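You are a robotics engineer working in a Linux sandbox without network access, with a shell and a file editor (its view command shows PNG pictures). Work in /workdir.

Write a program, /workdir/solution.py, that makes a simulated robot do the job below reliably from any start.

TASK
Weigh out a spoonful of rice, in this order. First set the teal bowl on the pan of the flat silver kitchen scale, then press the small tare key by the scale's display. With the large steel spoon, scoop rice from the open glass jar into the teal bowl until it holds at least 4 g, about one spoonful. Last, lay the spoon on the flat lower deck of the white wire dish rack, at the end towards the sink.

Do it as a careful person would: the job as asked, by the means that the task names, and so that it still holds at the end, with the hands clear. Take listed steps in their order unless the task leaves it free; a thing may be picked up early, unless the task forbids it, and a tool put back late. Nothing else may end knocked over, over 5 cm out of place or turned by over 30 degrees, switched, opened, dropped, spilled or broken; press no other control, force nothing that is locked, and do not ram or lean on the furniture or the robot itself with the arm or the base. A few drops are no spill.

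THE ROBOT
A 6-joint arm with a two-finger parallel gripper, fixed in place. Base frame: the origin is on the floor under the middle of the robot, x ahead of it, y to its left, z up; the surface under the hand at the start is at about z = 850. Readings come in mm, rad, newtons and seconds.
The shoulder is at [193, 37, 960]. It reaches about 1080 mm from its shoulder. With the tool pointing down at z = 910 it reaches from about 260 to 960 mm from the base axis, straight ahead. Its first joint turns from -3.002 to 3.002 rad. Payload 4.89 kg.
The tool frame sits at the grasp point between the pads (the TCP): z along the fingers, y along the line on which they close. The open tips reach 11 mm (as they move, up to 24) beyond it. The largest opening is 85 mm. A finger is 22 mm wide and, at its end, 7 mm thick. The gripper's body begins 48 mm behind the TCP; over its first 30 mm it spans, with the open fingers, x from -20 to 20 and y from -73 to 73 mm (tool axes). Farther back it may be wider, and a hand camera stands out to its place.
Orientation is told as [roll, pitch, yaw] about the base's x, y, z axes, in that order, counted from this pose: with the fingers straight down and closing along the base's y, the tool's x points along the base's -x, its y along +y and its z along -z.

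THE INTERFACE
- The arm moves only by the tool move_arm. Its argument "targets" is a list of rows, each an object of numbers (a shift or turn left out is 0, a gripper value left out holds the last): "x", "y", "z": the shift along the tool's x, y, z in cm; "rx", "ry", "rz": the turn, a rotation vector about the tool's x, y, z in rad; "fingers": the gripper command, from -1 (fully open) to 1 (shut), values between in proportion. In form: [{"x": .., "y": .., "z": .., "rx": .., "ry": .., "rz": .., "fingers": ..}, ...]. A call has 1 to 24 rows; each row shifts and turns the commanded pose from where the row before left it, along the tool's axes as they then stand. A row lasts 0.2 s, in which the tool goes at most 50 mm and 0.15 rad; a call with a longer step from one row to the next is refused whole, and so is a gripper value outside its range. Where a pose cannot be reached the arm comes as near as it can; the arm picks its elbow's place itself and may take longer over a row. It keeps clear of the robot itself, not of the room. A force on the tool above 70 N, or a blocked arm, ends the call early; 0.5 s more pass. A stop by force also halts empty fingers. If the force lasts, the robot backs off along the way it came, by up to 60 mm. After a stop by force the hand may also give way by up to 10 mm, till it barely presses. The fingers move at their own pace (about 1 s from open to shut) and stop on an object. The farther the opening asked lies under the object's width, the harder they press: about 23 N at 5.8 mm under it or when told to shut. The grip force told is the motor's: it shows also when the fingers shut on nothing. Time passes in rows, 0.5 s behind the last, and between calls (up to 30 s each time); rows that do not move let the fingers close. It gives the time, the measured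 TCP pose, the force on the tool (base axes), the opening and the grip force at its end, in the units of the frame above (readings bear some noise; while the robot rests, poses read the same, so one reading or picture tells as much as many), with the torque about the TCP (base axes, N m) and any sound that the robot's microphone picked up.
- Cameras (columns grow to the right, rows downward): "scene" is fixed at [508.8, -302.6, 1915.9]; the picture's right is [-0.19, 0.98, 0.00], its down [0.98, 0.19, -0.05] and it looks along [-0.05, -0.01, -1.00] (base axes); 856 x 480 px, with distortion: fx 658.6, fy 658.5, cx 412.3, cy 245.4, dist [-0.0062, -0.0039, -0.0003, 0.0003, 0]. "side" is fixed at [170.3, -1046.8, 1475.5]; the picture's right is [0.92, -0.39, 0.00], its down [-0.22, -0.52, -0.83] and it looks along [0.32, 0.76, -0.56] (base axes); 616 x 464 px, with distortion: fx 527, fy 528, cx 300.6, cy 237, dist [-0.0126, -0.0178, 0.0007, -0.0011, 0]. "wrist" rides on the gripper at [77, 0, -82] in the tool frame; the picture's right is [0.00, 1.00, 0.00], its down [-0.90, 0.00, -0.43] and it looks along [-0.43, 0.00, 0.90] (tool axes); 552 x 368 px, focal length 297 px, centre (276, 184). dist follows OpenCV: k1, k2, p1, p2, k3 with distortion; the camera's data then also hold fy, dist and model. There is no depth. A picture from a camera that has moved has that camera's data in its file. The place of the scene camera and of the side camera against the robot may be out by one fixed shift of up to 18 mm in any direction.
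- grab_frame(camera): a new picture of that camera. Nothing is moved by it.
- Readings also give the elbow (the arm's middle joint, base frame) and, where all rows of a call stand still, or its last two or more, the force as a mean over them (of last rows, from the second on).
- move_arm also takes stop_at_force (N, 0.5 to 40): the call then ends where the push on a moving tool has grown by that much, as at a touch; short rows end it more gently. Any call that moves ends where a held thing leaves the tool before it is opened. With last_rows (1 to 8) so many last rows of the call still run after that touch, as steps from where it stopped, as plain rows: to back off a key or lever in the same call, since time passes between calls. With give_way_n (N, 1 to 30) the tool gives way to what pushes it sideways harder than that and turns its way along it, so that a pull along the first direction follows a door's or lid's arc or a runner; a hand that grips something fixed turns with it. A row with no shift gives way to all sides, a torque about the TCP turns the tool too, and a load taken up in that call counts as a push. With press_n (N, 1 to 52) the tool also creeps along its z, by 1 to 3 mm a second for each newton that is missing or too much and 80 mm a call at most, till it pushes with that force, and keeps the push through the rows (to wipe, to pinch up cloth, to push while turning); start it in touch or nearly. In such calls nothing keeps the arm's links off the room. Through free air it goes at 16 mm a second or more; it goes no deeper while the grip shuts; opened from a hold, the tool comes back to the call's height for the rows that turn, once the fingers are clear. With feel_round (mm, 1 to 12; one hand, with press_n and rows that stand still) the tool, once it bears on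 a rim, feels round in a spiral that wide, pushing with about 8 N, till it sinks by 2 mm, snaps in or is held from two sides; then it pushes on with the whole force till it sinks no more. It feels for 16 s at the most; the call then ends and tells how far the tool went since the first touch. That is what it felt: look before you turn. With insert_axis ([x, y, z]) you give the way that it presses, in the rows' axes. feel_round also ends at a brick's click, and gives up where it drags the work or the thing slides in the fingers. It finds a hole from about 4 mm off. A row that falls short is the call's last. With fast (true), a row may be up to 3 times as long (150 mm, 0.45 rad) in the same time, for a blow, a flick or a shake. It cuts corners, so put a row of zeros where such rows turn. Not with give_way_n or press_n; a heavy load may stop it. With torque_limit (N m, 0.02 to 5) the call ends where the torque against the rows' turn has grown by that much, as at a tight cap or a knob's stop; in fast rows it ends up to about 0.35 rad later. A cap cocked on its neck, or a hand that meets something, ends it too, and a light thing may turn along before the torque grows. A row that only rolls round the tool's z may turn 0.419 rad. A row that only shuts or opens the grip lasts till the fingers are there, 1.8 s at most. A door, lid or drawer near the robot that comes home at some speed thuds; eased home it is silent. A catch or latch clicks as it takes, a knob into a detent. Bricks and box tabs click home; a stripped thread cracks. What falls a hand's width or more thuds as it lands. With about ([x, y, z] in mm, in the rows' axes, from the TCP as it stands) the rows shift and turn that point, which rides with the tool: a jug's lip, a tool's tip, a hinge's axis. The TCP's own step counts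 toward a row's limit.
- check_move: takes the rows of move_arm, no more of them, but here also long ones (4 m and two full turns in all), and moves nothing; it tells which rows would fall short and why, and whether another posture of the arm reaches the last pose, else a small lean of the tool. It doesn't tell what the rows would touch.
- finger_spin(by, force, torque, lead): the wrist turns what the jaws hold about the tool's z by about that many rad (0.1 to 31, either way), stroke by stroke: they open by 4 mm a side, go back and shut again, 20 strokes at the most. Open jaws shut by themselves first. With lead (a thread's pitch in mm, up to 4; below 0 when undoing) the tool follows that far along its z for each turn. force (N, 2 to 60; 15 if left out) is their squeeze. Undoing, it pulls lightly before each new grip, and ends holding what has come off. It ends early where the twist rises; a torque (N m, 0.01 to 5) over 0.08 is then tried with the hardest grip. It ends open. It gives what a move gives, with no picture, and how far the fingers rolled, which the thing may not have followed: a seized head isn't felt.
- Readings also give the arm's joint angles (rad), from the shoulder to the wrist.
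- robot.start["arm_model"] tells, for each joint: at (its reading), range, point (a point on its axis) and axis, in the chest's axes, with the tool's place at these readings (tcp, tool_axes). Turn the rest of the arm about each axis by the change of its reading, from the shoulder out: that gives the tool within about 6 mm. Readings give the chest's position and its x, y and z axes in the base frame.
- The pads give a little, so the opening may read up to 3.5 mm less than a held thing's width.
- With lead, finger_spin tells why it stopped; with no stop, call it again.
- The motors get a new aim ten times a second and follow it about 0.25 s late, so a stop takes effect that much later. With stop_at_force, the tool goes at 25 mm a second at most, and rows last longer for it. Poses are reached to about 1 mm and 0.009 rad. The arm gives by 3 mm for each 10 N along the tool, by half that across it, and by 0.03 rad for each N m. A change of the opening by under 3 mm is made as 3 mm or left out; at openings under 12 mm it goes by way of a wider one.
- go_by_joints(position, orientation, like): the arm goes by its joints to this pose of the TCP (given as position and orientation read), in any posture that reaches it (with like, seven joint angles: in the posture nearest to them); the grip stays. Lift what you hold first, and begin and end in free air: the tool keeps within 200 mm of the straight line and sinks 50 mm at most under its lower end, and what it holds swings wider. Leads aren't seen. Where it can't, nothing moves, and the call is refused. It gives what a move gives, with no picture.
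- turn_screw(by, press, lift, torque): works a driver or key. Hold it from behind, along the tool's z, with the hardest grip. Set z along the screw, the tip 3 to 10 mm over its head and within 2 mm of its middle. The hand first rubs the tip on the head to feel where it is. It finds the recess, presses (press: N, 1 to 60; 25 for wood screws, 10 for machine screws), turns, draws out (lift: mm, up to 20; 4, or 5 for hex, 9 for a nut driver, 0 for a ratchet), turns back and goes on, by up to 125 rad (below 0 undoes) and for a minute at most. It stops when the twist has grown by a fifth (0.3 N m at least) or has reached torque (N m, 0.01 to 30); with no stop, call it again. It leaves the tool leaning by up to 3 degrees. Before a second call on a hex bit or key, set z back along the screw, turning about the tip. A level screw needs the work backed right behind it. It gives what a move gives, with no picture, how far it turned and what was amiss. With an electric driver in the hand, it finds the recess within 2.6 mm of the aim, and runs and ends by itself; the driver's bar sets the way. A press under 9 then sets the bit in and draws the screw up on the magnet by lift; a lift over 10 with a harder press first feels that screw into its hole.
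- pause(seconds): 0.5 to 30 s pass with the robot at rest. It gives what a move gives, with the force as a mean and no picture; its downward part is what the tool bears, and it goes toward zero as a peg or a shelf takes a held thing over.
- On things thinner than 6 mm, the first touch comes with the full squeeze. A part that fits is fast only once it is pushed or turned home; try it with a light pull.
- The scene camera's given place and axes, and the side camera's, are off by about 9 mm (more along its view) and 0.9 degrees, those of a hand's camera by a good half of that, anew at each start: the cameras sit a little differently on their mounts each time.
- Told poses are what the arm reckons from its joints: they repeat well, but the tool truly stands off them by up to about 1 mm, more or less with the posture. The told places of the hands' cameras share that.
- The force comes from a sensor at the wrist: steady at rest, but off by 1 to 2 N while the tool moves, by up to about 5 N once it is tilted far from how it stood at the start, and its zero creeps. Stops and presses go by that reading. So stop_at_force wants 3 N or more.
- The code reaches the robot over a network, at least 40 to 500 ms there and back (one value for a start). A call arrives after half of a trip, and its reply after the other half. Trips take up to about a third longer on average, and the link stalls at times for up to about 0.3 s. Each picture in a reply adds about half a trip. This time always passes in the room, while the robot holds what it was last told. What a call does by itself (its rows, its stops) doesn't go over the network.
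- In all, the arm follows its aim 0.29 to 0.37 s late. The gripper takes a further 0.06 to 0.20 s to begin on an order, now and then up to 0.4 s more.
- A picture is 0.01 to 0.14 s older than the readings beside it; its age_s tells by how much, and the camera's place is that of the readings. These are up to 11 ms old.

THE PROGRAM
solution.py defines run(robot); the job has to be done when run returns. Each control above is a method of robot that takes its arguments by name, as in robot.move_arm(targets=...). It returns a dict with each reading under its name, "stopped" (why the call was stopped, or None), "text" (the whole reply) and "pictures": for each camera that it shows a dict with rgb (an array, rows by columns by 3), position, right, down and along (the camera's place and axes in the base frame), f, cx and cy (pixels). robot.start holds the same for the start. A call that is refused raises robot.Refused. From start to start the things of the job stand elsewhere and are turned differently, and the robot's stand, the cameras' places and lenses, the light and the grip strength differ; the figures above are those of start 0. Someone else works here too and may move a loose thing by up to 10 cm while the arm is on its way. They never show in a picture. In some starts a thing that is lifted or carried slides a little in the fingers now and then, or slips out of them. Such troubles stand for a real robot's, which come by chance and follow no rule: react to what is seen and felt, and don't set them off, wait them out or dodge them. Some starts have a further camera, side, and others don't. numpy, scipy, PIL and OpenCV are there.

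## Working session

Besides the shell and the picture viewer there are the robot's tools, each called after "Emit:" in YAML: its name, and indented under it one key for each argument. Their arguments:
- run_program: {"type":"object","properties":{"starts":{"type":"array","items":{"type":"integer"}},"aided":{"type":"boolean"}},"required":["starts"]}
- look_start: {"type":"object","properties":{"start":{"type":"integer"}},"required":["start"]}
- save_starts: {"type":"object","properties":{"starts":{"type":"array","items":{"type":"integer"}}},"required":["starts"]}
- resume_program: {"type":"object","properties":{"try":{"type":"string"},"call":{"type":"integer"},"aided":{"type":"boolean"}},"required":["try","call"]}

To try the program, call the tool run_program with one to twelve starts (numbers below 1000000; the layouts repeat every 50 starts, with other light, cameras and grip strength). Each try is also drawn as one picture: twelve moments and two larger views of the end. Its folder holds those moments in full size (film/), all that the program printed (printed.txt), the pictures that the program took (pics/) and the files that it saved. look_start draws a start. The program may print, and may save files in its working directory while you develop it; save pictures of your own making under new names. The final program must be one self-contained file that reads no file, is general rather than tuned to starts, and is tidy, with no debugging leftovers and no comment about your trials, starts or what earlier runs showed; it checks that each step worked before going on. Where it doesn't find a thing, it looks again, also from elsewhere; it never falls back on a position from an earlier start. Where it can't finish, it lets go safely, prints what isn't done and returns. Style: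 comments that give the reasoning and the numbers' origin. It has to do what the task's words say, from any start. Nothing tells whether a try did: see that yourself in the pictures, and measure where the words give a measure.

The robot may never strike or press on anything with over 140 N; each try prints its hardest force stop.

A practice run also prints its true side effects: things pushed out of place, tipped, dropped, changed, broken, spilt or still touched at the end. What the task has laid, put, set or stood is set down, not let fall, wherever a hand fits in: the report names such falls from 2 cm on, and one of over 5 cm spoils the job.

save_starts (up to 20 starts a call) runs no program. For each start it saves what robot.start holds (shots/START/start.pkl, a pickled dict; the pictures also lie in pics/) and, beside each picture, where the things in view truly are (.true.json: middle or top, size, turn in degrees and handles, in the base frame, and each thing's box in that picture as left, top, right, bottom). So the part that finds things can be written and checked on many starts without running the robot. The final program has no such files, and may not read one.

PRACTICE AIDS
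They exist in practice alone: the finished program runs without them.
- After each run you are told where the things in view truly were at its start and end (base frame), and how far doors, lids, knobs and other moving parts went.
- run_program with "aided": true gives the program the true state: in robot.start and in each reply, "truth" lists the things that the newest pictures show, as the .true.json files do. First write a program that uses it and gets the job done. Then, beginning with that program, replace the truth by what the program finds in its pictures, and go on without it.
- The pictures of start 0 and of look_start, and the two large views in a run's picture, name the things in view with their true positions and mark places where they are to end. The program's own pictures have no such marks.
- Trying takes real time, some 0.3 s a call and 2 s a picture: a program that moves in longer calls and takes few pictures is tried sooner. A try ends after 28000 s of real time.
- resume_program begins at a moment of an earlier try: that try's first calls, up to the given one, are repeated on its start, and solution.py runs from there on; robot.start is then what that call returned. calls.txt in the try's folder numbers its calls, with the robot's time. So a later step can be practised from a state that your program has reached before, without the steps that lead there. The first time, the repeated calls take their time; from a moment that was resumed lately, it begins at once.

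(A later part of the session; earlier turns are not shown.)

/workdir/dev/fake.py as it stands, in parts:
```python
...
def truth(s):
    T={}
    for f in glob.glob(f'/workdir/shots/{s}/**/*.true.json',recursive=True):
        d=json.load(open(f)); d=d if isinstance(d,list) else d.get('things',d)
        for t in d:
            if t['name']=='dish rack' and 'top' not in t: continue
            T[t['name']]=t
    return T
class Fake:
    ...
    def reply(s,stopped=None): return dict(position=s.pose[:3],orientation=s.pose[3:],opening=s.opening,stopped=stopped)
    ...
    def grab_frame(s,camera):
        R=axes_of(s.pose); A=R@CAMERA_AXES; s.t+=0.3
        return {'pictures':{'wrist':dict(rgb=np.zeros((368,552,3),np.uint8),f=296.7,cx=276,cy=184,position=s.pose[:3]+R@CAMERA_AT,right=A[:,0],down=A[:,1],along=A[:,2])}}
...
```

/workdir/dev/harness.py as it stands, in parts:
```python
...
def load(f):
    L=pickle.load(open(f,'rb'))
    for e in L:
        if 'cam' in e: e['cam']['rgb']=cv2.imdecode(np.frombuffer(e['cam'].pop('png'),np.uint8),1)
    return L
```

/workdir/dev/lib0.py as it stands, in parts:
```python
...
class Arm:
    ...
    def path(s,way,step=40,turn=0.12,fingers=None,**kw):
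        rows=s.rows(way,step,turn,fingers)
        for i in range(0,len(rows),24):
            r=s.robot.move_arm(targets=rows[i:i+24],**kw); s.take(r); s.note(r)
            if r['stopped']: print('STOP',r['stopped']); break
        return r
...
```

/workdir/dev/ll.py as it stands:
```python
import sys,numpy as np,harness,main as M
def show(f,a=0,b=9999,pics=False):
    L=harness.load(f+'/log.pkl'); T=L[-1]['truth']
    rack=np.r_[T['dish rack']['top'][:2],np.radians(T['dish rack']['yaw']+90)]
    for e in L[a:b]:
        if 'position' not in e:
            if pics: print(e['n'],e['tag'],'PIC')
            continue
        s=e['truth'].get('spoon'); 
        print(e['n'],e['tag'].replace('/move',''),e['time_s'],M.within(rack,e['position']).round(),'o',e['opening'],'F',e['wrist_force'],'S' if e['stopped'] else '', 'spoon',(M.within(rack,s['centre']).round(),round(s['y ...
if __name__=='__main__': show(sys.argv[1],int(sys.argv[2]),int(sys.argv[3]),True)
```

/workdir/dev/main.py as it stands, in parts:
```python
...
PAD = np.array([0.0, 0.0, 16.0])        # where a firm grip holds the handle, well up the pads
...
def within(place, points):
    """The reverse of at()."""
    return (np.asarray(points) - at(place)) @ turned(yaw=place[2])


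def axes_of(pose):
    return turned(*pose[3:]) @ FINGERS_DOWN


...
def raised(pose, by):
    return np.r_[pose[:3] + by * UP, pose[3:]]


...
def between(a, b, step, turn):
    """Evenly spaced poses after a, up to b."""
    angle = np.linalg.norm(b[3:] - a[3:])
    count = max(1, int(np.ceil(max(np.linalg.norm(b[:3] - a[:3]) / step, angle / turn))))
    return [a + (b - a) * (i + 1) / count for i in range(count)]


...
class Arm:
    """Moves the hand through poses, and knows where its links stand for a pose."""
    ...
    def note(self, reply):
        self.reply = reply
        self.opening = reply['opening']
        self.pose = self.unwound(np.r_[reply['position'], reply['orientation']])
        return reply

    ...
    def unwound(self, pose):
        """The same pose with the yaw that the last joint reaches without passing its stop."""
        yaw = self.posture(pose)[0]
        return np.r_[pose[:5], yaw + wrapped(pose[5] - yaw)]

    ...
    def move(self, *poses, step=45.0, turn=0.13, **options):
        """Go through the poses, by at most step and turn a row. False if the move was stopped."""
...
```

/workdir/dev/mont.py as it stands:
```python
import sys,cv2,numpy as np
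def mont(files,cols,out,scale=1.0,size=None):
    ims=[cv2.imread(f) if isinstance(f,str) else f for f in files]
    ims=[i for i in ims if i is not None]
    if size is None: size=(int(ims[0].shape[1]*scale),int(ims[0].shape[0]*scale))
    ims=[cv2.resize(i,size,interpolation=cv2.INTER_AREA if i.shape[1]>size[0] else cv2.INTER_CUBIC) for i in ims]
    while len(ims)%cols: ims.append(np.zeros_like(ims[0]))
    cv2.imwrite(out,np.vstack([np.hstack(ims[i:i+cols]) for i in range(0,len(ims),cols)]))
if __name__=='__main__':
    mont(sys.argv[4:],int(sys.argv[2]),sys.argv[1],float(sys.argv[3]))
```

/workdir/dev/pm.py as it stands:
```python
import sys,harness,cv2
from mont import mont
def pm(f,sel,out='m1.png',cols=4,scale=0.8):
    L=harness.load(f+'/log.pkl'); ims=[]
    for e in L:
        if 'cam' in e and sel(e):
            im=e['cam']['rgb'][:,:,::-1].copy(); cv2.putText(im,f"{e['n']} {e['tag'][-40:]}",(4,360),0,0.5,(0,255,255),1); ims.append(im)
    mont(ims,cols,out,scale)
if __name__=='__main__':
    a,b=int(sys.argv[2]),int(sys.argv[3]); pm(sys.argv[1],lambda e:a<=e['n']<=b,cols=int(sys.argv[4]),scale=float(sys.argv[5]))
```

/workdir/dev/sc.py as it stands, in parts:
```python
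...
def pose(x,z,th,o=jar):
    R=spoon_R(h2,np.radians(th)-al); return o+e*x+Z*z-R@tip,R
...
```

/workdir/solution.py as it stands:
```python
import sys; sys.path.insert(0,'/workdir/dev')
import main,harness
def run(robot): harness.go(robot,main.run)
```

```bash
cd /workdir/dev; python3 ll.py ../runs/027_start60 140 170 | cut -c1-190; python3 lip.py 027_start60 85 156 | tail -8 | cut -c1-200; cat ../runs/027_start60/printed.txt | cut -c1-300;  python3 ll.py ../runs/027_start55 80 90 | cut -c1-190
```

```text
140 fill_bowl/scoop/come_by/look PIC
141 fill_bowl/hold_spoon/lay_on_edge/lay_spoon/travel 323.3 [-499.  273.  120.] o 12.0 F [3.0, -0.5, 1.4]  spoon (array([-426.,  233.,   97.]), -28, 14)
142 fill_bowl/hold_spoon/lay_on_edge/lay_spoon/touch 329.0 [-499.  272.   10.] o 12.0 F [3.5, 0.2, 2.8]  spoon (array([-424.,  232.,    3.]), -28, 0)
143 fill_bowl/hold_spoon/lay_on_edge/lay_spoon/release_spoon/open_to 330.6 [-498.  272.   10.] o 23.5 F [3.3, -0.4, 1.7]  spoon (array([-424.,  232.,    3.]), -28, 0)
144 fill_bowl/hold_spoon/lay_on_edge/lay_spoon/release_spoon/rise 332.5 [-499.  272.   70.] o 23.5 F [2.2, -0.4, 1.0]  spoon (array([-424.,  232.,    3.]), -28, 0)
145 fill_bowl/hold_spoon/look PIC
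146 fill_bowl/hold_spoon/take_spoon/open_to 334.7 [-498.  272.   70.] o 26.9 F [2.1, -0.2, 1.1]  spoon (array([-424.,  232.,    3.]), -28, 0)
147 fill_bowl/hold_spoon/take_spoon/close_in/travel 336.4 [-490.  268.   59.] o 26.9 F [2.8, -0.2, 1.8]  spoon (array([-424.,  232.,    3.]), -28, 0)
148 fill_bowl/hold_spoon/take_spoon/close_in/look PIC
149 fill_bowl/hold_spoon/take_spoon 338.8 [-491.  269.   31.] o 26.9 F [2.7, 0.2, 1.6]  spoon (array([-424.,  232.,    3.]), -28, 0)
150 fill_bowl/hold_spoon/take_spoon/touch 341.2 [-490.  269.    8.] o 26.9 F [2.9, -0.4, 1.4]  spoon (array([-424.,  232.,    3.]), -28, 0)
151 fill_bowl/hold_spoon/take_spoon/unmoved/look PIC
152 fill_bowl/hold_spoon/take_spoon 343.6 [-492.  268.    8.] o 26.9 F [3.1, 0.4, 1.8]  spoon (array([-424.,  232.,    3.]), -28, 0)
153 fill_bowl/hold_spoon/take_spoon/shut/open_to 345.6 [-491.  268.    9.] o 12.0 F [3.0, 0.0, 2.6]  spoon (array([-424.,  232.,    3.]), -28, 0)
154 fill_bowl/hold_spoon/take_spoon 347.5 [-491.  268.   48.] o 12.0 F [3.2, -0.2, 0.8]  spoon (array([-424.,  232.,   42.]), -28, 0)
155 fill_bowl/scoop/come_by/travel 349.7 [-492.  268.  176.] o 0.0 F [2.9, 0.3, 1.3] S spoon (array([-436.,  259.,    2.]), -29, 178)
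156 fill_bowl/hold_spoon/look PIC
157 fill_bowl/hold_spoon/search/travel 356.4 [-375.  232.  275.] o 0.0 F [0.0, -0.6, 0.9]  spoon (array([-436.,  259.,    2.]), -29, 178)
158 fill_bowl/hold_spoon/search/look PIC
159 fill_bowl/hold_spoon/take_spoon/open_to 359.6 [-375.  232.  275.] o 25.9 F [-0.3, -0.7, 0.9]  spoon (array([-436.,  259.,    2.]), -29, 178)
160 let_go/rise 361.0 [-375.  232.  275.] o 25.9 F [-0.4, -0.4, 0.9]  spoon (array([-436.,  259.,    2.]), -29, 178)
129 293 scoop lip [ 24.8   0.4 155.3] dip 4 lean 1.18 pad [-68.1  -0.1   1. ] jar 0  
130 295 scoop lip [ 26.   -1.2 189.8] dip 5 lean 1.19 pad [-68.7  -0.   -0.4] jar 0  
131 299 pour/come_by/travel lip [ 16.3   1.7 188.7] dip 5 lean 1.19 pad [-68.9  -0.2  -0.2] jar 0  
133 306 pour lip [-4.4  2.5 51.6] dip 95 lean 1.18 pad [-68.6  -0.3   0.6] jar 0  
134 308 pour lip [ -5.2  -0.6 149.6] dip 95 lean 1.18 pad [-68.6  -0.5   0.5] jar 0  
135 311 scale/look_at/travel lip [271.4  26.7 125.4] dip 45 lean 1.23 pad [-71.2  -0.4  -1.2] jar 0  
137 315 scoop/come_by/travel lip [ 38.9 -84.8 189.2] dip 63 lean 1.24 pad [-70.7   0.1  -0.9] jar 0  
139 318 scoop/come_by/travel lip [ 44.4 -83.9 192.8] dip 61 lean 1.24 pad [-71.5   0.1  -0.7] jar 0  
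The scale shows 0 g.
The scale shows 0 g.
The scale shows 2 g.
STOP 155 fill_bowl/scoop/come_by/travel/move stopped in row 5: the held thing left the tool; the commanded pose is now the measured one
Not done: scooping the rice, laying the spoon in the rack (there is no free way for the arm).
calls 161 pics 48 t 361.0 real 1552
80 fill_bowl/hold_spoon/take_spoon 147.3 [-491.  271.   31.] o 26.9 F [-0.3, -0.2, 0.1]  spoon (array([-424.,  234.,    3.]), -29, 0)
81 fill_bowl/hold_spoon/take_spoon/touch 149.5 [-492.  272.    8.] o 26.9 F [0.0, -0.2, 0.2]  spoon (array([-424.,  234.,    3.]), -29, 0)
82 fill_bowl/hold_spoon/take_spoon/unmoved/look PIC
83 fill_bowl/hold_spoon/take_spoon 151.5 [-490.  271.    8.] o 26.9 F [-0.1, -0.6, 0.5]  spoon (array([-424.,  234.,    3.]), -29, 0)
84 fill_bowl/hold_spoon/take_spoon/shut/open_to 153.3 [-490.  271.    8.] o 12.0 F [0.3, -0.4, 0.7]  spoon (array([-424.,  234.,    3.]), -29, 0)
85 fill_bowl/hold_spoon/take_spoon 155.0 [-491.  271.   48.] o 0.0 F [-0.1, -0.2, 0.0] S spoon (array([-425.,  236.,    3.]), -29, 0)
86 fill_bowl/hold_spoon/take_spoon/open_to 156.6 [-491.  271.   48.] o 25.9 F [-0.1, -0.4, -0.3]  spoon (array([-425.,  236.,    3.]), -29, 0)
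87 fill_bowl/hold_spoon/take_spoon/rise 158.3 [-490.  271.   98.] o 25.9 F [-0.4, -0.4, -0.4]  spoon (array([-425.,  236.,    3.]), -29, 0)
88 fill_bowl/hold_spoon/look PIC
89 fill_bowl/hold_spoon/take_spoon/open_to 160.3 [-490.  271.   98.] o 25.9 F [-0.5, -0.3, -0.4]  spoon (array([-425.,  236.,    3.]), -29, 0)
```

```bash
cd /workdir/dev; grep -H "left the tool" ../runs/*/printed.txt | cut -c9-130; cat ../runs/027_start60/*.txt | grep -v "^[0-9]" | head -20 | cut -c1-300; ls ../runs/027_start60
```

```text
013_start0/printed.txt:STOP 121 rack_spoon/lay_spoon/move stopped in row 9: the held thing left the tool; the commanded po
013_start1/printed.txt:STOP 92 rack_spoon/lay_spoon/move stopped in row 9: the held thing left the tool; the commanded pos
014_start2/printed.txt:STOP 109 rack_spoon/lay_spoon/travel/move stopped in row 21: the held thing left the tool; the comm
014_start4/printed.txt:STOP 90 rack_spoon/lay_spoon/travel/move stopped in row 20: the held thing left the tool; the comma
014_start5/printed.txt:STOP 90 rack_spoon/lay_spoon/travel/move stopped in row 18: the held thing left the tool; the comma
015_start4/printed.txt:STOP 15 test/move stopped in row 1: the held thing left the tool; the commanded pose is now the mea
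019_start4/printed.txt:STOP 144 fill_bowl/scoop/come_over/search/travel/move stopped in row 11: the held thing left the to
019_start4/printed.txt:STOP 161 fill_bowl/hold_spoon/lay_spoon/travel/move stopped in row 7: the held thing left the tool;
019_start4/printed.txt:STOP 175 fill_bowl/hold_spoon/lay_spoon/move stopped in row 3: the held thing left the tool; the co
020_start4/printed.txt:STOP 11 lay/move stopped in row 9: the held thing left the tool; the commanded pose is now the meas
021_start4/printed.txt:STOP 87 swing/move stopped in row 7: the held thing left the tool; the commanded pose is now the me
021_start5/printed.txt:STOP 75 move stopped in row 2: the held thing left the tool; the commanded pose is now the measured
023_start4/printed.txt:STOP 62 fill_bowl/hold_spoon/lay_on_edge/slide_spoon/move stopped in row 7: the held thing left the
027_start16/printed.txt:STOP 151 fill_bowl/scoop/come_by/travel/move stopped in row 5: the held thing left the tool; the c
027_start55/printed.txt:STOP 85 fill_bowl/hold_spoon/take_spoon/move stopped in row 4: the held thing left the tool; the c
027_start60/printed.txt:STOP 155 fill_bowl/scoop/come_by/travel/move stopped in row 5: the held thing left the tool; the c
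The scale shows 0 g.
The scale shows 0 g.
The scale shows 2 g.
STOP 155 fill_bowl/scoop/come_by/travel/move stopped in row 5: the held thing left the tool; the commanded pose is now the measured one
Not done: scooping the rice, laying the spoon in the rack (there is no free way for the arm).
calls 161 pics 48 t 361.0 real 1552
calls.txt
film
film.png
log.pkl
pics
printed.txt
solution.py
```

```bash
cd /workdir/dev; for s in 18 19; do cat ../runs/027_start$s/printed.txt | cut -c1-200; python3 ll.py ../runs/027_start$s 0 999 | grep -A22 "rack_spoon/lay_spoon/travel" | head -24 | cut -c1-180; done
```

```text
The scale shows 2 g.
The scale shows 3 g.
The scale shows 4 g.
The scale shows 5 g.
Not done: laying the spoon in the rack (the spoon is nowhere in sight).
calls 190 pics 56 t 369.4 real 1711
166 rack_spoon/lay_spoon/travel 325.9 [-34.  54. 240.] o 11.9 F [1.8, 1.1, 0.7]  spoon (array([-22., 115., 161.]), 82, 123)
167 rack_spoon/lay_spoon/travel 326.8 [-34.  55. 236.] o 11.9 F [2.6, 1.0, 2.8]  spoon (array([-23., 118., 158.]), 84, 125)
168 rack_spoon/lay_spoon/touch 332.4 [-34.  52. 118.] o 12.5 F [-0.6, -1.2, 2.9]  spoon (array([-74., 107., 151.]), 131, 144)
169 rack_spoon/lay_spoon/touch 334.6 [-34.  53.  83.] o 12.5 F [0.1, -1.2, 1.3]  spoon (array([-74.,  93., 128.]), 140, 133)
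170 rack_spoon/lay_spoon/release_spoon/open_to 335.7 [-34.  54.  82.] o 24.1 F [0.1, 0.7, -0.8]  spoon (array([-49.,  69.,  74.]), 145, 164)
171 rack_spoon/lay_spoon/release_spoon/rise 337.3 [-34.  54. 142.] o 24.1 F [1.1, -0.2, -0.4]  spoon (array([-51.,  59.,  54.]), 158, 179)
172 rack_spoon/look PIC
173 rack_spoon/rise 339.3 [-34.  53. 240.] o 24.1 F [0.7, -0.3, -0.8]  spoon (array([-51.,  59.,  54.]), 158, 179)
174 rack_spoon/hold_spoon/look PIC
175 rack_spoon/hold_spoon/search/travel 344.1 [-319.  202.  275.] o 24.1 F [0.7, 0.6, 0.2]  spoon (array([-51.,  59.,  54.]), 158, 179)
176 rack_spoon/hold_spoon/search/look PIC
177 rack_spoon/hold_spoon/search/travel 347.0 [-320.  -20.  276.] o 24.1 F [0.9, 1.3, 0.3]  spoon (array([-51.,  59.,  54.]), 158, 179)
178 rack_spoon/hold_spoon/search/look PIC
179 rack_spoon/hold_spoon/search/travel 350.1 [-321. -220.  276.] o 24.1 F [0.5, 0.7, 0.1]  spoon (array([-51.,  59.,  54.]), 158, 179)
180 rack_spoon/hold_spoon/search/look PIC
181 rack_spoon/hold_spoon/search/travel 354.7 [-320.  361.  275.] o 24.1 F [1.0, 0.5, -0.1]  spoon (array([-51.,  59.,  54.]), 158, 179)
182 rack_spoon/hold_spoon/search/look PIC
183 rack_spoon/hold_spoon/search/travel 358.7 [-327.  -73.  277.] o 24.1 F [0.8, 0.5, 0.7]  spoon (array([-51.,  59.,  54.]), 158, 179)
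184 rack_spoon/hold_spoon/search/look PIC
185 rack_spoon/hold_spoon/search/travel 361.9 [-324.  209.  275.] o 24.1 F [0.1, 0.8, 0.7]  spoon (array([-51.,  59.,  54.]), 158, 179)
186 rack_spoon/hold_spoon/search/look PIC
187 rack_spoon/hold_spoon/search/travel 367.7 [-325.   53.  275.] o 24.1 F [0.5, 0.3, -0.6]  spoon (array([-51.,  59.,  54.]), 158, 179)
188 rack_spoon/hold_spoon/search/look PIC
189 let_go/rise 369.4 [-325.   53.  275.] o 24.1 F [0.7, 0.4, -0.6]  spoon (array([-51.,  59.,  54.]), 158, 179)
The scale shows 0 g.
The scale shows 0 g.
The scale shows 3 g.
The scale shows 4 g.
The scale shows 5 g.
Not done: laying the spoon in the rack (the spoon is nowhere in sight).
calls 201 pics 58 t 393.5 real 1952
177 rack_spoon/lay_spoon/travel 351.3 [-36.  58. 240.] o 12.0 F [0.0, 1.9, 0.7]  spoon (array([-21., 120., 155.]), 78, 117)
178 rack_spoon/lay_spoon/travel 352.2 [-36.  58. 236.] o 12.0 F [0.9, 2.0, 1.3]  spoon (array([-22., 123., 151.]), 80, 119)
179 rack_spoon/lay_spoon/touch 357.7 [-37.  53. 119.] o 12.0 F [-1.1, -0.2, 1.2]  spoon (array([-81., 114., 157.]), 133, 136)
180 rack_spoon/lay_spoon/touch 359.8 [-36.  53.  86.] o 12.0 F [-1.2, -0.3, 0.6]  spoon (array([-80.,  99., 135.]), 141, 125)
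181 rack_spoon/lay_spoon/release_spoon/open_to 360.9 [-36.  53.  84.] o 23.5 F [-0.8, 1.0, -0.2]  spoon (array([-52.,  70.,  77.]), 145, 167)
182 rack_spoon/lay_spoon/release_spoon/rise 362.4 [-36.  53. 144.] o 23.5 F [-0.8, 0.5, -0.6]  spoon (array([-54.,  56.,  54.]), 160, 179)
183 rack_spoon/look PIC
184 rack_spoon/rise 364.4 [-36.  53. 240.] o 23.5 F [0.3, 1.1, -0.5]  spoon (array([-54.,  56.,  54.]), 160, 179)
185 rack_spoon/hold_spoon/look PIC
186 rack_spoon/hold_spoon/search/travel 368.8 [-324.  199.  277.] o 23.5 F [0.5, 0.9, -0.2]  spoon (array([-54.,  56.,  54.]), 160, 179)
187 rack_spoon/hold_spoon/search/look PIC
188 rack_spoon/hold_spoon/search/travel 371.8 [-324.  -22.  275.] o 23.5 F [0.1, 0.3, 0.6]  spoon (array([-54.,  56.,  54.]), 160, 179)
189 rack_spoon/hold_spoon/search/look PIC
190 rack_spoon/hold_spoon/search/travel 374.6 [-322. -222.  275.] o 23.5 F [0.6, 0.9, -0.3]  spoon (array([-54.,  56.,  54.]), 160, 179)
191 rack_spoon/hold_spoon/search/look PIC
192 rack_spoon/hold_spoon/search/travel 379.2 [-327.  358.  276.] o 23.5 F [-0.6, 0.2, 0.7]  spoon (array([-54.,  56.,  54.]), 160, 179)
193 rack_spoon/hold_spoon/search/look PIC
194 rack_spoon/hold_spoon/search/travel 383.2 [-329.  -75.  274.] o 23.5 F [0.0, -0.3, 1.1]  spoon (array([-54.,  56.,  54.]), 160, 179)
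195 rack_spoon/hold_spoon/search/look PIC
196 rack_spoon/hold_spoon/search/travel 386.3 [-330.  205.  274.] o 23.5 F [0.3, -0.5, 1.3]  spoon (array([-54.,  56.,  54.]), 160, 179)
197 rack_spoon/hold_spoon/search/look PIC
198 rack_spoon/hold_spoon/search/travel 391.9 [-330.   50.  275.] o 23.5 F [0.4, 1.3, -0.5]  spoon (array([-54.,  56.,  54.]), 160, 179)
199 rack_spoon/hold_spoon/search/look PIC
200 let_go/rise 393.5 [-330.   50.  275.] o 23.5 F [0.4, 1.6, -0.9]  spoon (array([-54.,  56.,  54.]), 160, 179)
```

```bash
cd /workdir/dev; python3 ll.py ../runs/027_start18 156 168 | cut -c1-180;  python3 ll.py ../runs/027_start19 170 179 | cut -c1-180; python3 - <<'E'
import harness,numpy as np,main as M,glob
np.set_printoptions(precision=2,suppress=True)
for f in sorted(glob.glob('../runs/02[67]_*')):
    L=harness.load(f+'/log.pkl'); T=L[-1]['truth']
    rack=np.r_[T['dish rack']['top'][:2],np.radians(T['dish rack']['yaw']+90)]
    o=[]
    for i,e in enumerate(L):
        if e['tag'].startswith('rack_spoon/lay_spoon/travel'):
            s=e['truth']['spoon']
            o.append((e['rows'],M.within(rack,e['position']).round().astype(int).tolist(),s['tilt'],e['gripper_force']))
    print(f[8:],o)
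E
```

```text
156 rack_spoon/hold_spoon/look PIC
157 rack_spoon/hold_spoon/take_spoon/open_to 308.8 [-488.  274.   69.] o 26.7 F [0.1, 0.4, -0.1]  spoon (array([-417.,  235.,    3.]), -28, 0)
158 rack_spoon/hold_spoon/take_spoon/close_in/travel 310.2 [-484.  271.   59.] o 26.7 F [-0.5, 0.1, 0.8]  spoon (array([-417.,  235.,    3.]), -28, 0)
159 rack_spoon/hold_spoon/take_spoon/close_in/look PIC
160 rack_spoon/hold_spoon/take_spoon 311.8 [-483.  271.   30.] o 26.7 F [-0.7, 1.1, 0.2]  spoon (array([-417.,  235.,    3.]), -28, 0)
161 rack_spoon/hold_spoon/take_spoon/touch 313.8 [-483.  271.    9.] o 26.7 F [-0.8, 0.4, 1.1]  spoon (array([-417.,  235.,    3.]), -28, 0)
162 rack_spoon/hold_spoon/take_spoon/unmoved/look PIC
163 rack_spoon/hold_spoon/take_spoon 317.3 [-473.  266.   16.] o 26.7 F [0.9, 0.6, -0.1]  spoon (array([-417.,  235.,    3.]), -28, 0)
164 rack_spoon/hold_spoon/take_spoon/shut/open_to 318.6 [-473.  266.   16.] o 11.9 F [0.7, 0.5, 0.0]  spoon (array([-417.,  235.,    3.]), -29, 0)
165 rack_spoon/hold_spoon/take_spoon 320.2 [-473.  266.   56.] o 11.9 F [0.4, 0.0, -0.5]  spoon (array([-417.,  235.,   43.]), -29, 0)
166 rack_spoon/lay_spoon/travel 325.9 [-34.  54. 240.] o 11.9 F [1.8, 1.1, 0.7]  spoon (array([-22., 115., 161.]), 82, 123)
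167 rack_spoon/lay_spoon/travel 326.8 [-34.  55. 236.] o 11.9 F [2.6, 1.0, 2.8]  spoon (array([-23., 118., 158.]), 84, 125)
170 rack_spoon/hold_spoon/take_spoon/close_in/look PIC
171 rack_spoon/hold_spoon/take_spoon 337.6 [-493.  270.   30.] o 26.9 F [0.8, 0.0, 1.9]  spoon (array([-425.,  233.,    3.]), -29, 0)
172 rack_spoon/hold_spoon/take_spoon/touch 339.5 [-492.  270.    9.] o 26.9 F [0.5, -0.1, 2.2]  spoon (array([-425.,  233.,    3.]), -29, 0)
173 rack_spoon/hold_spoon/take_spoon/unmoved/look PIC
174 rack_spoon/hold_spoon/take_spoon 342.7 [-483.  264.   17.] o 26.9 F [-0.6, 0.5, 0.2]  spoon (array([-425.,  233.,    3.]), -29, 0)
175 rack_spoon/hold_spoon/take_spoon/shut/open_to 344.1 [-483.  264.   16.] o 12.0 F [-0.8, 0.3, 0.4]  spoon (array([-425.,  233.,    3.]), -29, 0)
176 rack_spoon/hold_spoon/take_spoon 345.6 [-483.  264.   56.] o 12.0 F [0.1, 0.8, -0.5]  spoon (array([-425.,  233.,   43.]), -29, 0)
177 rack_spoon/lay_spoon/travel 351.3 [-36.  58. 240.] o 12.0 F [0.0, 1.9, 0.7]  spoon (array([-21., 120., 155.]), 78, 117)
178 rack_spoon/lay_spoon/travel 352.2 [-36.  58. 236.] o 12.0 F [0.9, 2.0, 1.3]  spoon (array([-22., 123., 151.]), 80, 119)
026_start2 [(24, [-35, 59, 240], 25, 41.1), (1, [-35, 59, 234], 25, 41.0)]
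026_start50 [(24, [-35, 57, 241], 25, 30.5), (1, [-35, 57, 236], 25, 31.3)]
026_start55 []
026_start57 [(24, [-33, 58, 239], 25, 41.5), (1, [-33, 58, 234], 25, 41.7)]
026_start62 [(24, [-36, 56, 240], 25, 41.7), (1, [-36, 56, 235], 25, 41.7)]
026_start64 [(24, [-36, 56, 240], 25, 38.6), (1, [-37, 57, 234], 25, 39.3)]
027_start15 [(24, [-35, 56, 240], 25, 35.7), (1, [-35, 55, 235], 25, 35.5)]
027_start16 []
027_start17 [(24, [-38, 57, 242], 25, 41.6), (1, [-38, 58, 236], 25, 41.9)]
027_start18 [(24, [-34, 54, 240], 123, 30.1), (1, [-34, 55, 236], 125, 29.7)]
027_start19 [(24, [-36, 58, 240], 117, 37.4), (1, [-36, 58, 236], 119, 37.8)]
027_start51 [(24, [-37, 56, 240], 25, 24.1), (1, [-37, 56, 234], 25, 23.9)]
027_start53 [(24, [-35, 57, 242], 25, 40.4), (1, [-35, 57, 236], 25, 40.9)]
027_start55 [(24, [-37, 55, 241], 25, 25.2), (1, [-37, 55, 236], 25, 24.9)]
027_start56 [(24, [-35, 58, 239], 25, 27.7), (1, [-35, 58, 234], 25, 27.4)]
027_start60 []
027_start62 [(24, [-35, 56, 239], 25, 41.7), (1, [-35, 56, 233], 25, 41.8)]
027_start63 [(24, [-35, 59, 241], 25, 30.9), (1, [-34, 59, 235], 25, 31.4)]
```

```bash
cd /workdir/dev; sed -n 160,170p ../runs/027_start18/calls.txt | cut -c1-200; python3 lip.py 027_start18 60 160 | awk '{print $1,$2,$3,$(NF-9),$(NF-8),$(NF-7),$(NF-6),$(NF-5),$(NF-4),$(NF-3),$(NF-2)}' | awk 'NR%3==0'; ls *.py | tr '\n' ' '; cat exp_deep.py | head -50
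```

```text
160 311.8 s move_arm
161 313.8 s move_arm
162 313.9 s grab_frame
163 317.3 s move_arm
164 318.6 s move_arm
165 320.2 s move_arm
166 325.9 s move_arm
167 326.8 s move_arm
168 332.4 s move_arm
169 334.6 s move_arm
170 335.7 s move_arm
76 128 scoop/touch dip 70 lean 1.00 pad [-62.5 0.3 -0.6]
79 139 scoop dip 3 lean 1.00 pad [-62. -0.3 -0.4]
83 149 pour dip 95 lean 1.00 pad [-63.2 0.3 -0.1]
88 157 scoop/come_by/travel dip 60 lean 1.05 pad [-62.7 0.4 -0.8]
92 169 scoop dip 36 lean 1.09 pad [-64.1 0.3 -0.1]
95 177 pour/come_by/travel dip 8 lean 1.14 pad [-63.8 -0.1 0.2]
100 186 pour dip 96 lean 1.14 pad [-65.5 -0.7 -0.7]
105 194 scoop/come_by/travel dip 61 lean 1.22 pad [-64.9 0.1 -1.2]
125 227 scoop dip 73 lean 1.14 pad [-65.2 -0.3 -1.8]
128 240 scoop dip 6 lean 1.13 pad [-66.3 1. -1.1]
132 251 pour dip 97 lean 1.14 pad [-67.7 -0. -1.6]
136 258 scoop/come_by/travel dip 62 lean 1.14 pad [-66.8 0. -1.9]
140 270 scoop dip 37 lean 1.16 pad [-66.5 1.1 -1.6]
143 279 pour/come_by/travel dip 8 lean 1.19 pad [-66.3 0. -1.6]
148 288 pour dip 97 lean 1.19 pad [-67.1 -0.4 -2.2]
calib.py cam.py dims.py dims2.py ds.py edge.py edit.py ev.py evh.py evs.py exp_deep.py exp_scoop.py fake.py geo.py harness.py inh.py inh2.py keys.py kf.py layouts.py lib0.py lip.py ll.py main.py main_019.py main_026.py main_027.py mkdig.py mkinh.py mont.py orth.py ovl.py pm.py rackopt.py rackopt2.py rackopt3.py rackopt4.py rackopt5.py rackopt6.py rackopt7.py rel.py replay.py rk.py sc.py show.py sol_aided.py sol_rehearse.py strips.py t_edge.py t_fore.py t_lip.py t_ovl.py t_rack.py t_rackchk.py t_rackpics.py wrap.py wrap_rack.py import numpy as np,main_019 as M
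from main_019 import *
def run(robot):
    arm=Arm(robot); T=robot.truth
    arm.open_to(26)
    b=np.arctan2(arm.pose[1],arm.pose[0])
    arm.move(np.r_[420*towards(-0.8)+(COUNTER+340)*UP,0,-0.05,-0.8]); robot.grab_frame(camera='wrist')
    rack=np.r_[T['dish rack']['top'][:2],np.radians(T['dish rack']['yaw']+90)]
    sp=lambda:np.r_[T['spoon']['centre'][:2],np.radians(T['spoon']['yaw'])]
    def pose(place,g): return pose_with(turned(0,g[0],place[2]+np.pi)@FINGERS_DOWN,HEEL,at(place,g[1],0,-g[2]))
    def take(g):
        arm.open_to(26); p=pose(sp(),g); arm.move(raised(p,120),raised(p,40)); 
        for _ in range(3):
            p=pose(sp(),g); arm.move(raised(p,10+g[2]),step=15)
            if np.linalg.norm(p-pose(sp(),g))<2: break
        if g[2]: print('touch',arm.touch(p,4,3),end=' ')
        else: arm.touch(raised(p,-6),4,1.5); arm.move(raised(arm.pose,0.3))
        arm.shut(); arm.move(raised(arm.pose,15 if g[2] else 3),step=10); print('took',g,arm.opening)
    def lay(place,g):
        p=pose(place,g); arm.move(raised(p,14 if g[2] else 3.5),step=20); t=arm.opening>2 and arm.touch(raised(p,0 if g[2] else -5),3.5,1.5); arm.move(raised(arm.pose,0.5)); arm.open_to(26); arm.move(raised(arm.pose,60),step=15)
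        print('laid',t,within(rack,T['spoon']['centre']).round(),T['spoon']['tilt'])
    def swing(g,n):
        for k in range(n):
            pl=np.r_[at(rack,-340,150+120*(k%2))[:2],rack[2]-0.8]
            arm.move(raised(pose(pl,g),60+120*(k%3==1)),step=25)
            if arm.opening<2: print('lost at',k); return False
        return True
    th=-0.5; c=at(rack,-450,180)-(-28)*towards(rack[2]+th); edge=np.r_[c[:2],rack[2]+th]
    for _ in range(4):
        g=(0.5,-50,0); take(g); lay(edge,g)
        if apart(sp(),edge)<8: break
    else: return
    for g in ((0.97,-64,12),(0.1,-60,10)):
        take(g)
        if arm.opening<2: return
        arm.move(raised(arm.pose,60))
        if not swing(g,40): return
        arm.move(raised(pose(edge,g),80)); lay(edge,g)
```

View /workdir/runs/027_start18/film.png

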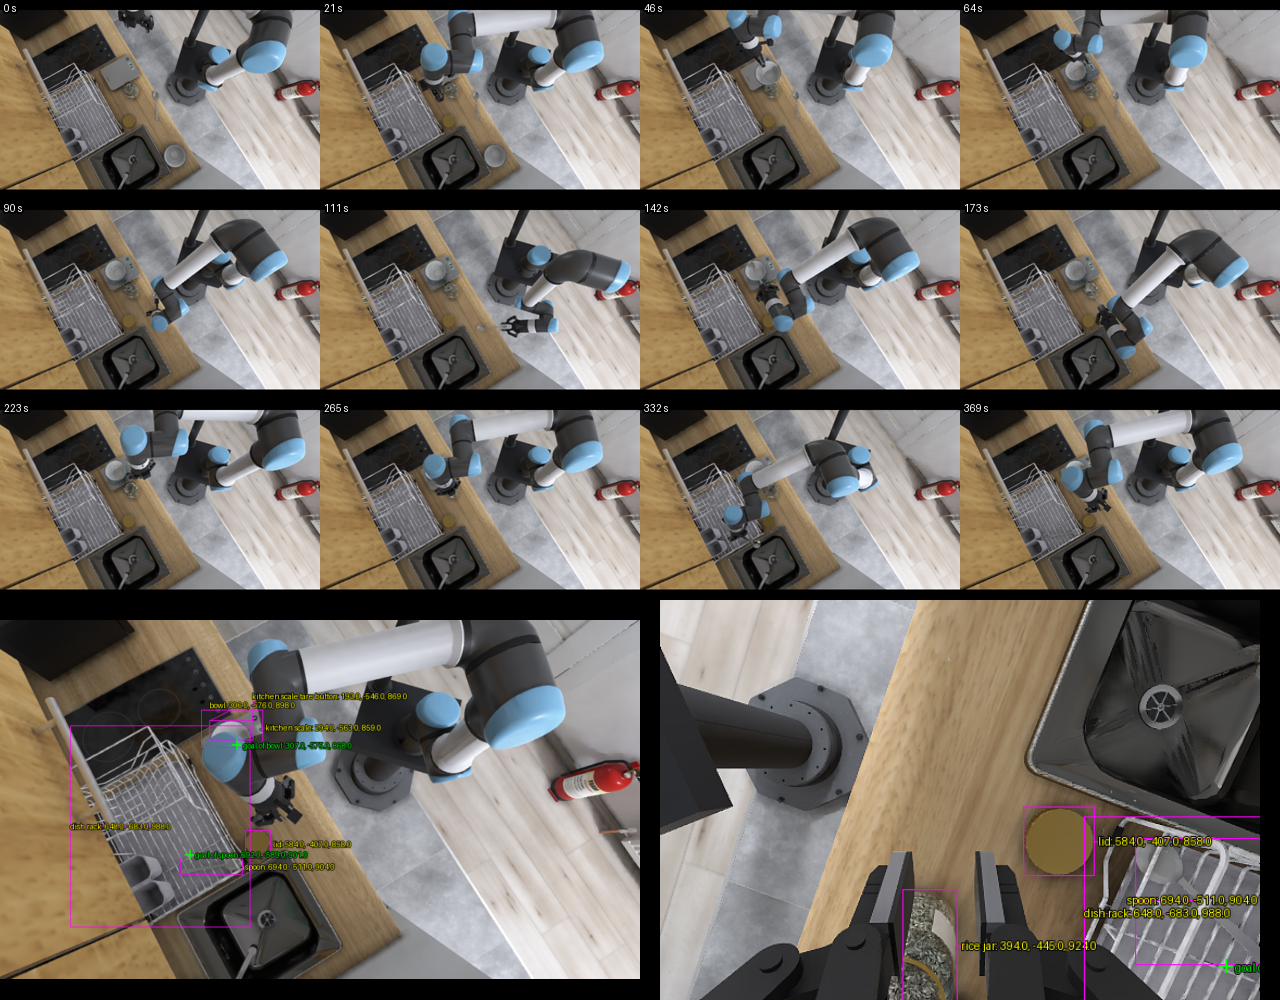

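```bash
cd /workdir/dev; cat > exp_piv.py <<'E'
import sys; sys.path.insert(0,'/workdir/dev')
import numpy as np,harness
from main import *
def seat(arm,t):
    R=axes_of(arm.pose); c=R.T@(np.array(t['centre'])-arm.pose[:3])-PAD
    return 'lean %.2f dist %.1f y %.1f'%(np.arctan2(c[2],c[0]),np.hypot(c[0],c[2]),c[1])
def go(robot):
    L=harness.load('/workdir/runs/027_start%d/log.pkl'%START); T=L[-1]['truth']
    rack=np.r_[T['dish rack']['top'][:2],np.radians(T['dish rack']['yaw']+90)]
    arm=Arm.__new__(Arm); arm.robot=robot
    import pickle
    st=pickle.load(open('/workdir/shots/%d/start.pkl'%START,'rb'))
    arm.shoulder=np.add(st['chest position'],st['arm_model']['point'][0]); arm.note(robot.start)
    e=L[CALL+1]; goal=arm.unwound(np.r_[e['position'],e['orientation']])
    a=arm.pose; b=raised(a,goal[2]-a[2]); way=between(a,b,30,.13)+between(b,goal,30,.13)
    for k in range(0,len(way),4):
        arm.move(*way[k:k+4],step=49,turn=0.149)
        print(k,arm.reply['time_s'],within(rack,arm.pose[:3]).round(),arm.opening,arm.reply['moment'],arm.reply['wrist_force'],seat(arm,robot.truth['spoon']))
    robot.grab_frame(camera='wrist')
START,CALL=18,165
def run(robot): harness.go(robot,go)
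E
cp exp_piv.py ../solution.py; ls ../shots | tr '\n' ' '
```

```text
0 1 10 11 12 13 14 15 16 17 18 19 2 3 4 5 6 7 8 9 
```

Emit:
resume_program:
  try: "027_start18"
  call: 165
  aided: true

```text
start 18: the program ran to its end; ended at 330 s after 7 calls; force stops 0; side effects: spoon was dropped, not set down; spoon was let fall 8 cm into its place; picture: runs/028_start18/film.png
truly, at the start (base frame, mm): bowl middle [696.0, -73.0, 880.0], turned 103.0 degrees; kitchen scale pan top [307.0, -575.0, 868.0], turned -132.0 degrees; kitchen scale tare button middle [193.0, -546.0, 869.0], slid to -0.0 (shut 0.0, open 2.0); spoon middle [436.0, -268.0, 853.0], turned -160.0 degrees; rice jar middle [394.0, -445.0, 924.0], turned 57.0 degrees; dish rack top [692.0, -589.0, 901.0], turned -132.0 degrees; kitchen scale middle [294.0, -563.0, 859.0], turned -132.0 degrees; hob power key middle [199.0, -677.0, 856.0], slid to -0.0 (shut 0.0, open 2.0)
truly, at the end (base frame, mm): bowl middle [306.0, -576.0, 898.0], turned 103.0 degrees; kitchen scale pan top [307.0, -575.0, 868.0], turned -132.0 degrees; kitchen scale tare button middle [193.0, -546.0, 869.0], slid to -0.0 (shut 0.0, open 2.0); spoon middle [528.0, -113.0, 853.0], turned -69.0 degrees; rice jar middle [394.0, -445.0, 924.0], turned 57.0 degrees; dish rack top [692.0, -589.0, 901.0], turned -132.0 degrees; cutlery cup middle [786.0, -657.0, 948.0], turned -132.0 degrees; dish rack middle [648.0, -683.0, 988.0], turned -132.0 degrees; drip tray middle [648.0, -683.0, 869.0], turned -132.0 degrees; lid middle [584.0, -407.0, 858.0], turned 138.0 degrees; tap spout middle [981.0, -331.0, 902.0], turned to 0.0 degrees (shut -28.0, open 28.0); washing-up liquid middle [1073.0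, -435.0, 963.0], turned -132.0 degrees; kitchen tap middle [1039.0, -329.0, 943.0], turned to -0.0 degrees (shut 0.0, open 28.0)
truly, parts that move: kitchen scale tare button slides from 0 (shut) to 2 (open) mm: -0 at the start, -0 to 1.6 on the way, -0 at the end; hob power key slides from 0 (shut) to 2 (open) mm: -0 at the start, -0 to -0 on the way, -0 at the end; back ring key slides from 0 (shut) to 2 (open) mm: -0 at the start, -0 to -0 on the way, -0 at the end; front ring key slides from 0 (shut) to 2 (open) mm: -0 at the start, -0 to -0 on the way, -0 at the end; hob minus key slides from 0 (shut) to 2 (open) mm: -0 at the start, -0 to -0 on the way, -0 at the end; tap spout turns from -28 (shut) to 28 (open) degrees: 0 at the start, 0 to 0 on the way, 0 at the end; kitchen tap turns from 0 (shut) to 28 (open) degrees: -0 at the start, -0 to -0 on the way, -0 at the end; left sink cupboard door turns from 0 (shut) to 88 (open) degrees: 0 at the start, 0 to 0 on the way, 0 at the end
STOP 1 go/move stopped in row 4: the held thing left the tool; the commanded pose is now the measured one
0 322.1 [-473.  265.  162.] 0.0 [-0.04, 0.06, -0.02] [0.3, 0.3, -0.6] lean 1.41 dist 145.3 y 4.1
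4 323.7 [-447.  254.  240.] 0.0 [0.02, 0.12, 0.0] [0.7, -0.2, 0.3] lean 1.61 dist 221.3 y 9.1
8 325.2 [-343.  203.  241.] 0.0 [-0.08, 0.16, -0.02] [1.0, 0.5, -0.4] lean 2.06 dist 239.3 y 58.6
12 326.9 [-242.  154.  240.] 0.0 [-0.02, 0.15, -0.02] [0.9, 0.2, 0.4] lean 2.39 dist 280.5 y 137.7
16 328.5 [-137.  104.  240.] 0.0 [0.04, 0.1, -0.01] [0.7, -0.4, -0.6] lean 2.63 dist 320.9 y 244.4
20 330.0 [-35.  54. 241.] 0.0 [-0.06, 0.1, -0.05] [0.8, 0.2, -0.3] lean 2.86 dist 341.1 y 370.9
calls 8 pics 1 t None real 37
```

```bash
cd /workdir/dev; cat t_edge.py fake.py; cat orth.py | head -30; python3 - <<'E'
import harness,numpy as np,main as M
L=harness.load('../runs/028_start18/log.pkl'); T=harness.load('../runs/027_start18/log.pkl')[-1]['truth']
rack=np.r_[T['dish rack']['top'][:2],np.radians(T['dish rack']['yaw']+90)]
for e in L[:3]:
    s=e['truth']['spoon']; print(M.within(rack,s['centre']).round(),s['yaw']-np.degrees(rack[2]),s['tilt'],s.get('size'))
E
```

```text
import sys,glob,copy,numpy as np,harness,main as M
from main import *
for run in sys.argv[1:]:
    L=harness.load(f'../runs/{run}/log.pkl'); T=L[-1]['truth']
    rack=np.r_[T['dish rack']['top'][:2],np.radians(T['dish rack']['yaw']+90)]
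    op=85; V=[]
    for e in L:
        op=e.get('opening',op)
        if 'cam' in e and e['name']=='grab_frame': V.append((e,op))
    mount=calibrated([View(e['cam'],o,np.zeros(6)) for e,o in V if e['tag'].startswith('survey/look_at')])
    n=0
    for e,o in V:
        s=e['truth'].get('spoon')
        if not s or 'hold_spoon' not in e['tag'] or within(rack,s['centre'])[0]>-400 or s['centre'][2]>856: continue
        n+=1
        if n>9: break
        p=np.r_[s['centre'][:2],np.radians(s['yaw'])]; out=[]
        for mask in (0,1):
            v=View(e['cam'],o,mount)
            if mask:
                r,c=np.indices(v.hidden.shape); rays=np.dstack([c,r,r*0+1])@np.linalg.inv(v.lens).T@v.axes.T
                spots=v.position+rays*(COUNTER-v.position[2])/np.minimum(rays[...,2:],-1e-3)
                v.hidden|=within(rack,spots)[...,0]<COUNTER_EDGE
            f,m,w=fit([v],SPOON,grid(around(p[0],6,1),around(p[1],6,1),around(p[2],.06,.02)),(1,1,.02,0,0),2.5)
            out.append('%s m%.2f w%.2f'%(np.r_[within(p,at(f))[:2],np.degrees(wrapped(f[2]-p[2]))].round(1),m,w))
        print(run,e['n'],e['tag'][-26:],*out)
"""Logic and kinematics check with a stand-in robot: no physics, truth instead of pictures."""
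import pickle,json,glob,sys,inspect,numpy as np,main as M,io,contextlib,collections
from main import *
def truth(s):
    T={}
    for f in glob.glob(f'/workdir/shots/{s}/**/*.true.json',recursive=True):
        d=json.load(open(f)); d=d if isinstance(d,list) else d.get('things',d)
        for t in d:
            if t['name']=='dish rack' and 'top' not in t: continue
            T[t['name']]=t
    return T
class Fake:
    class Refused(Exception): pass
    def __init__(s,k,rng,shift):
        s.start=pickle.load(open(f'/workdir/shots/{k}/start.pkl','rb')); T=truth(k); s.rng=rng
        s.pose=np.r_[s.start['position'],s.start['orientation']]; s.opening=85; s.t=0; s.grams=0; s.held=None; s.droop=0
        sc=np.r_[T['kitchen scale pan']['top'][:2],np.radians(T['kitchen scale pan']['yaw']+90)]; s.rack=np.r_[at(sc,295,248)[:2],sc[2]]
        g=lambda n,d:np.r_[T[n]['centre'][:2],np.radians(T[n]['yaw']) if n=='spoon' else 0] if n in T else np.r_[at(sc,*d)[:2],0]
        s.P={'scale':sc,'teal bowl':g('bowl',(-40,590)),'jar':g('rice jar',(0,180)),'lid':g('lid',(91,310)),'spoon':g('spoon',(-60,320))}
        s.moved=None
        if shift:
            for _ in range(200):
                n=rng.choice(['teal bowl','jar','spoon']); old=s.P[n].copy(); s.P[n]=old+rng.uniform(50,100)*towards(rng.uniform(0,7))
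                if s.valid(): s.moved=n,within(sc,at(s.P[n]))[:2].round(); break
                s.P[n]=old
        s.low=(99,'')
    def valid(s):
        sc=s.P['scale']; D={'teal bowl':[(0,68)],'jar':[(0,45)],'lid':[(0,39)],'spoon':[(-88,7),(-45,7),(0,7),(67,25)]}
        B={n:[(within(sc,at(s.P[n],x))[:2],r) for x,r in v] for n,v in D.items()}
        for n,v in B.items():
            for p,r in v:
                if n!='lid' and (p[0]<-150+r*0.6 or p[0]>145-r or p[1]<88+r or p[1]>740-r or (p[1]>380-r and p[0]>40-r*0.6)): return False
                if any(np.linalg.norm(p-q)<r+u+3 for m,w in B.items() if m!=n for q,u in w): return False
        return True
    def reply(s,stopped=None): return dict(position=s.pose[:3],orientation=s.pose[3:],opening=s.opening,stopped=stopped)
    def move_arm(s,targets,**kw):
        who=[f.function for f in inspect.stack(0)[1:7]]; s.t+=0.7
        for r in targets:
            if 'fingers' in r:
                s.opening=(1-r['fingers'])*42.5; s.t+=1
                if s.held and s.opening>20:
                    if s.held=='spoon': s.P['spoon']=s.job.spoon.place.copy()
                    else: s.P[s.held]=s.job.bowl.place.copy()
                    s.held=None; s.droop=0
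                if s.opening<1 and 'take_bowl' in who: s.held='teal bowl'; s.opening=5
                if s.opening<1 and 'take_spoon' in who: s.held='spoon'; s.opening=12
                continue
            R=axes_of(s.pose); d=np.array([r[k] for k in 'xyz'])*10; w=[r[k] for k in('rx','ry','rz')]
            assert np.linalg.norm(d)<=50 and np.linalg.norm(w)<=0.15
            s.pose=pose_with(R@Rotation.from_rotvec(w).as_matrix(),np.zeros(3),s.pose[:3]+R@d); s.t+=max(0.2,np.linalg.norm(d)/25*('stop_at_force' in kw))
            if s.job.rack is not None:
                g=s.job.room([s.pose],ignore=s.job.bowl if 'take_bowl' in who or 'put_bowl' in who else None)
                if g<s.low[0]: s.low=(round(g),'/'.join(who[::-1][-5:-1]))
            if s.held=='spoon' and s.rng.random()<0.008: s.droop+=0.06
            h=s.pose[:3]+axes_of(s.pose)@HEEL
            if 'touch' in who and 'take_spoon' in who and h[2]<850.7 and within(s.rack,h)[0]>-450: return s.reply('touch')
        if 'tare' in who and 'touch' in who: s.tared=True
        if 'pour' in who and 'travel' not in who: s.grams+=0.6
        return s.reply()
    def grab_frame(s,camera):
        R=axes_of(s.pose); A=R@CAMERA_AXES; s.t+=0.3
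        return {'pictures':{'wrist':dict(rgb=np.zeros((368,552,3),np.uint8),f=296.7,cx=276,cy=184,position=s.pose[:3]+R@CAMERA_AT,right=A[:,0],down=A[:,1],along=A[:,2])}}
def trial(k,seed):
    F=Fake(k,np.random.default_rng(seed*100+k),seed>0); log=collections.Counter()
    def spot(self,view,rack=None,reach=np.inf,slack=0):
        p=F.P[self.name]; t=np.r_[p,18*(self.name=='teal bowl' and flat_distance(p,F.P['scale'])<30),0]
        vis=[np.isfinite(view.votes(q,t[None],1.0,WORKTOP)).mean() for q in self.parts]
        if (min(vis)<0.3 and not(self.place is not None and apart(p,self.place)<5)) or np.mean(vis)<0.5 or (self.place is not None and flat_distance(p,self.place)>reach): log['miss '+self.name]+=1; return False
        self.place=p.copy(); return True
    Thing.spot=spot; M.calibrated=lambda v:np.zeros(6); M.fit=lambda *a,**k:(np.r_[F.rack,0,0],1,1)
    M.read_display=lambda v,sc:int(F.grams)+260*(not F.tared); F.tared=False; M.find_in_hand=lambda v,g:(g._replace(lean=F.job.taken[0]+F.droop),1)
    init=Job.__init__
    def ini(self,r): init(self,r); F.job=self
    Job.__init__=ini; ts=Job.take_spoon
    def take(self,g): log['take']+=1; return ts(self,g)
    bw=Job.best_way
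    def best(self,w,wanted,droop=0.0):
        r=bw(self,w,wanted,droop); log['noway%d'%wanted]+=r is None; return r
    Job.best_way=best; Job.take_spoon=take; o=io.StringIO()
    with contextlib.redirect_stdout(o): M.run(F)
    Job.__init__=init; Job.take_spoon=ts; Job.best_way=bw
    print(k,seed,F.moved,o.getvalue().split('\n')[-2],round(F.t),F.low,dict(+log),flush=True)
if __name__=='__main__':
    for seed in eval(sys.argv[1]):
        for k in eval(sys.argv[2]): trial(k,seed)
from calib import *
def ortho(c,centre,yaw,size,res):
    # columns along heading yaw, rows along heading yaw-90deg (so that it is seen from above)
    w,h=int(size[0]/res),int(size[1]/res)
    a=Rz(yaw)@[res,0,0]; b=Rz(yaw)@[0,-res,0]; o=np.array(centre)-a*(w-1)/2-b*(h-1)/2
    K=np.array([[c['f'],0,c['cx']-0.0],[0,c['f'],c['cy']-0.0],[0,0,1]])
    H=K@axes(c).T@np.stack([a,b,o-c['position']],1)
    return cv2.warpPerspective(c['rgb'],H,(w,h),flags=cv2.INTER_CUBIC|cv2.WARP_INVERSE_MAP)
def grid(im,res,step=10):
    im=im.copy(); h,w=im.shape[:2]
    for k in range(-30,31):
        x=int(round((w-1)/2+k*step/res)); y=int(round((h-1)/2+k*step/res)); L=14 if k%5==0 else 6
        cv2.line(im,(x,0),(x,L),(255,0,0)); cv2.line(im,(x,h-L),(x,h),(255,0,0)); cv2.line(im,(0,y),(L,y),(255,0,0)); cv2.line(im,(w-L,y),(w,y),(255,0,0))
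    return im
[-417.  235.   43.] -29.0 0 [189.0, 39.0, 6.0]
[-441.  243.    5.] -27.0 15 [189.0, 39.0, 6.0]
[-440.  244.    3.] -27.0 0 [189.0, 39.0, 6.0]
```

```bash
cd /workdir/dev; python3 pm.py ../runs/027_start60 148 160 2 1.0
```

```text
(no output)
```

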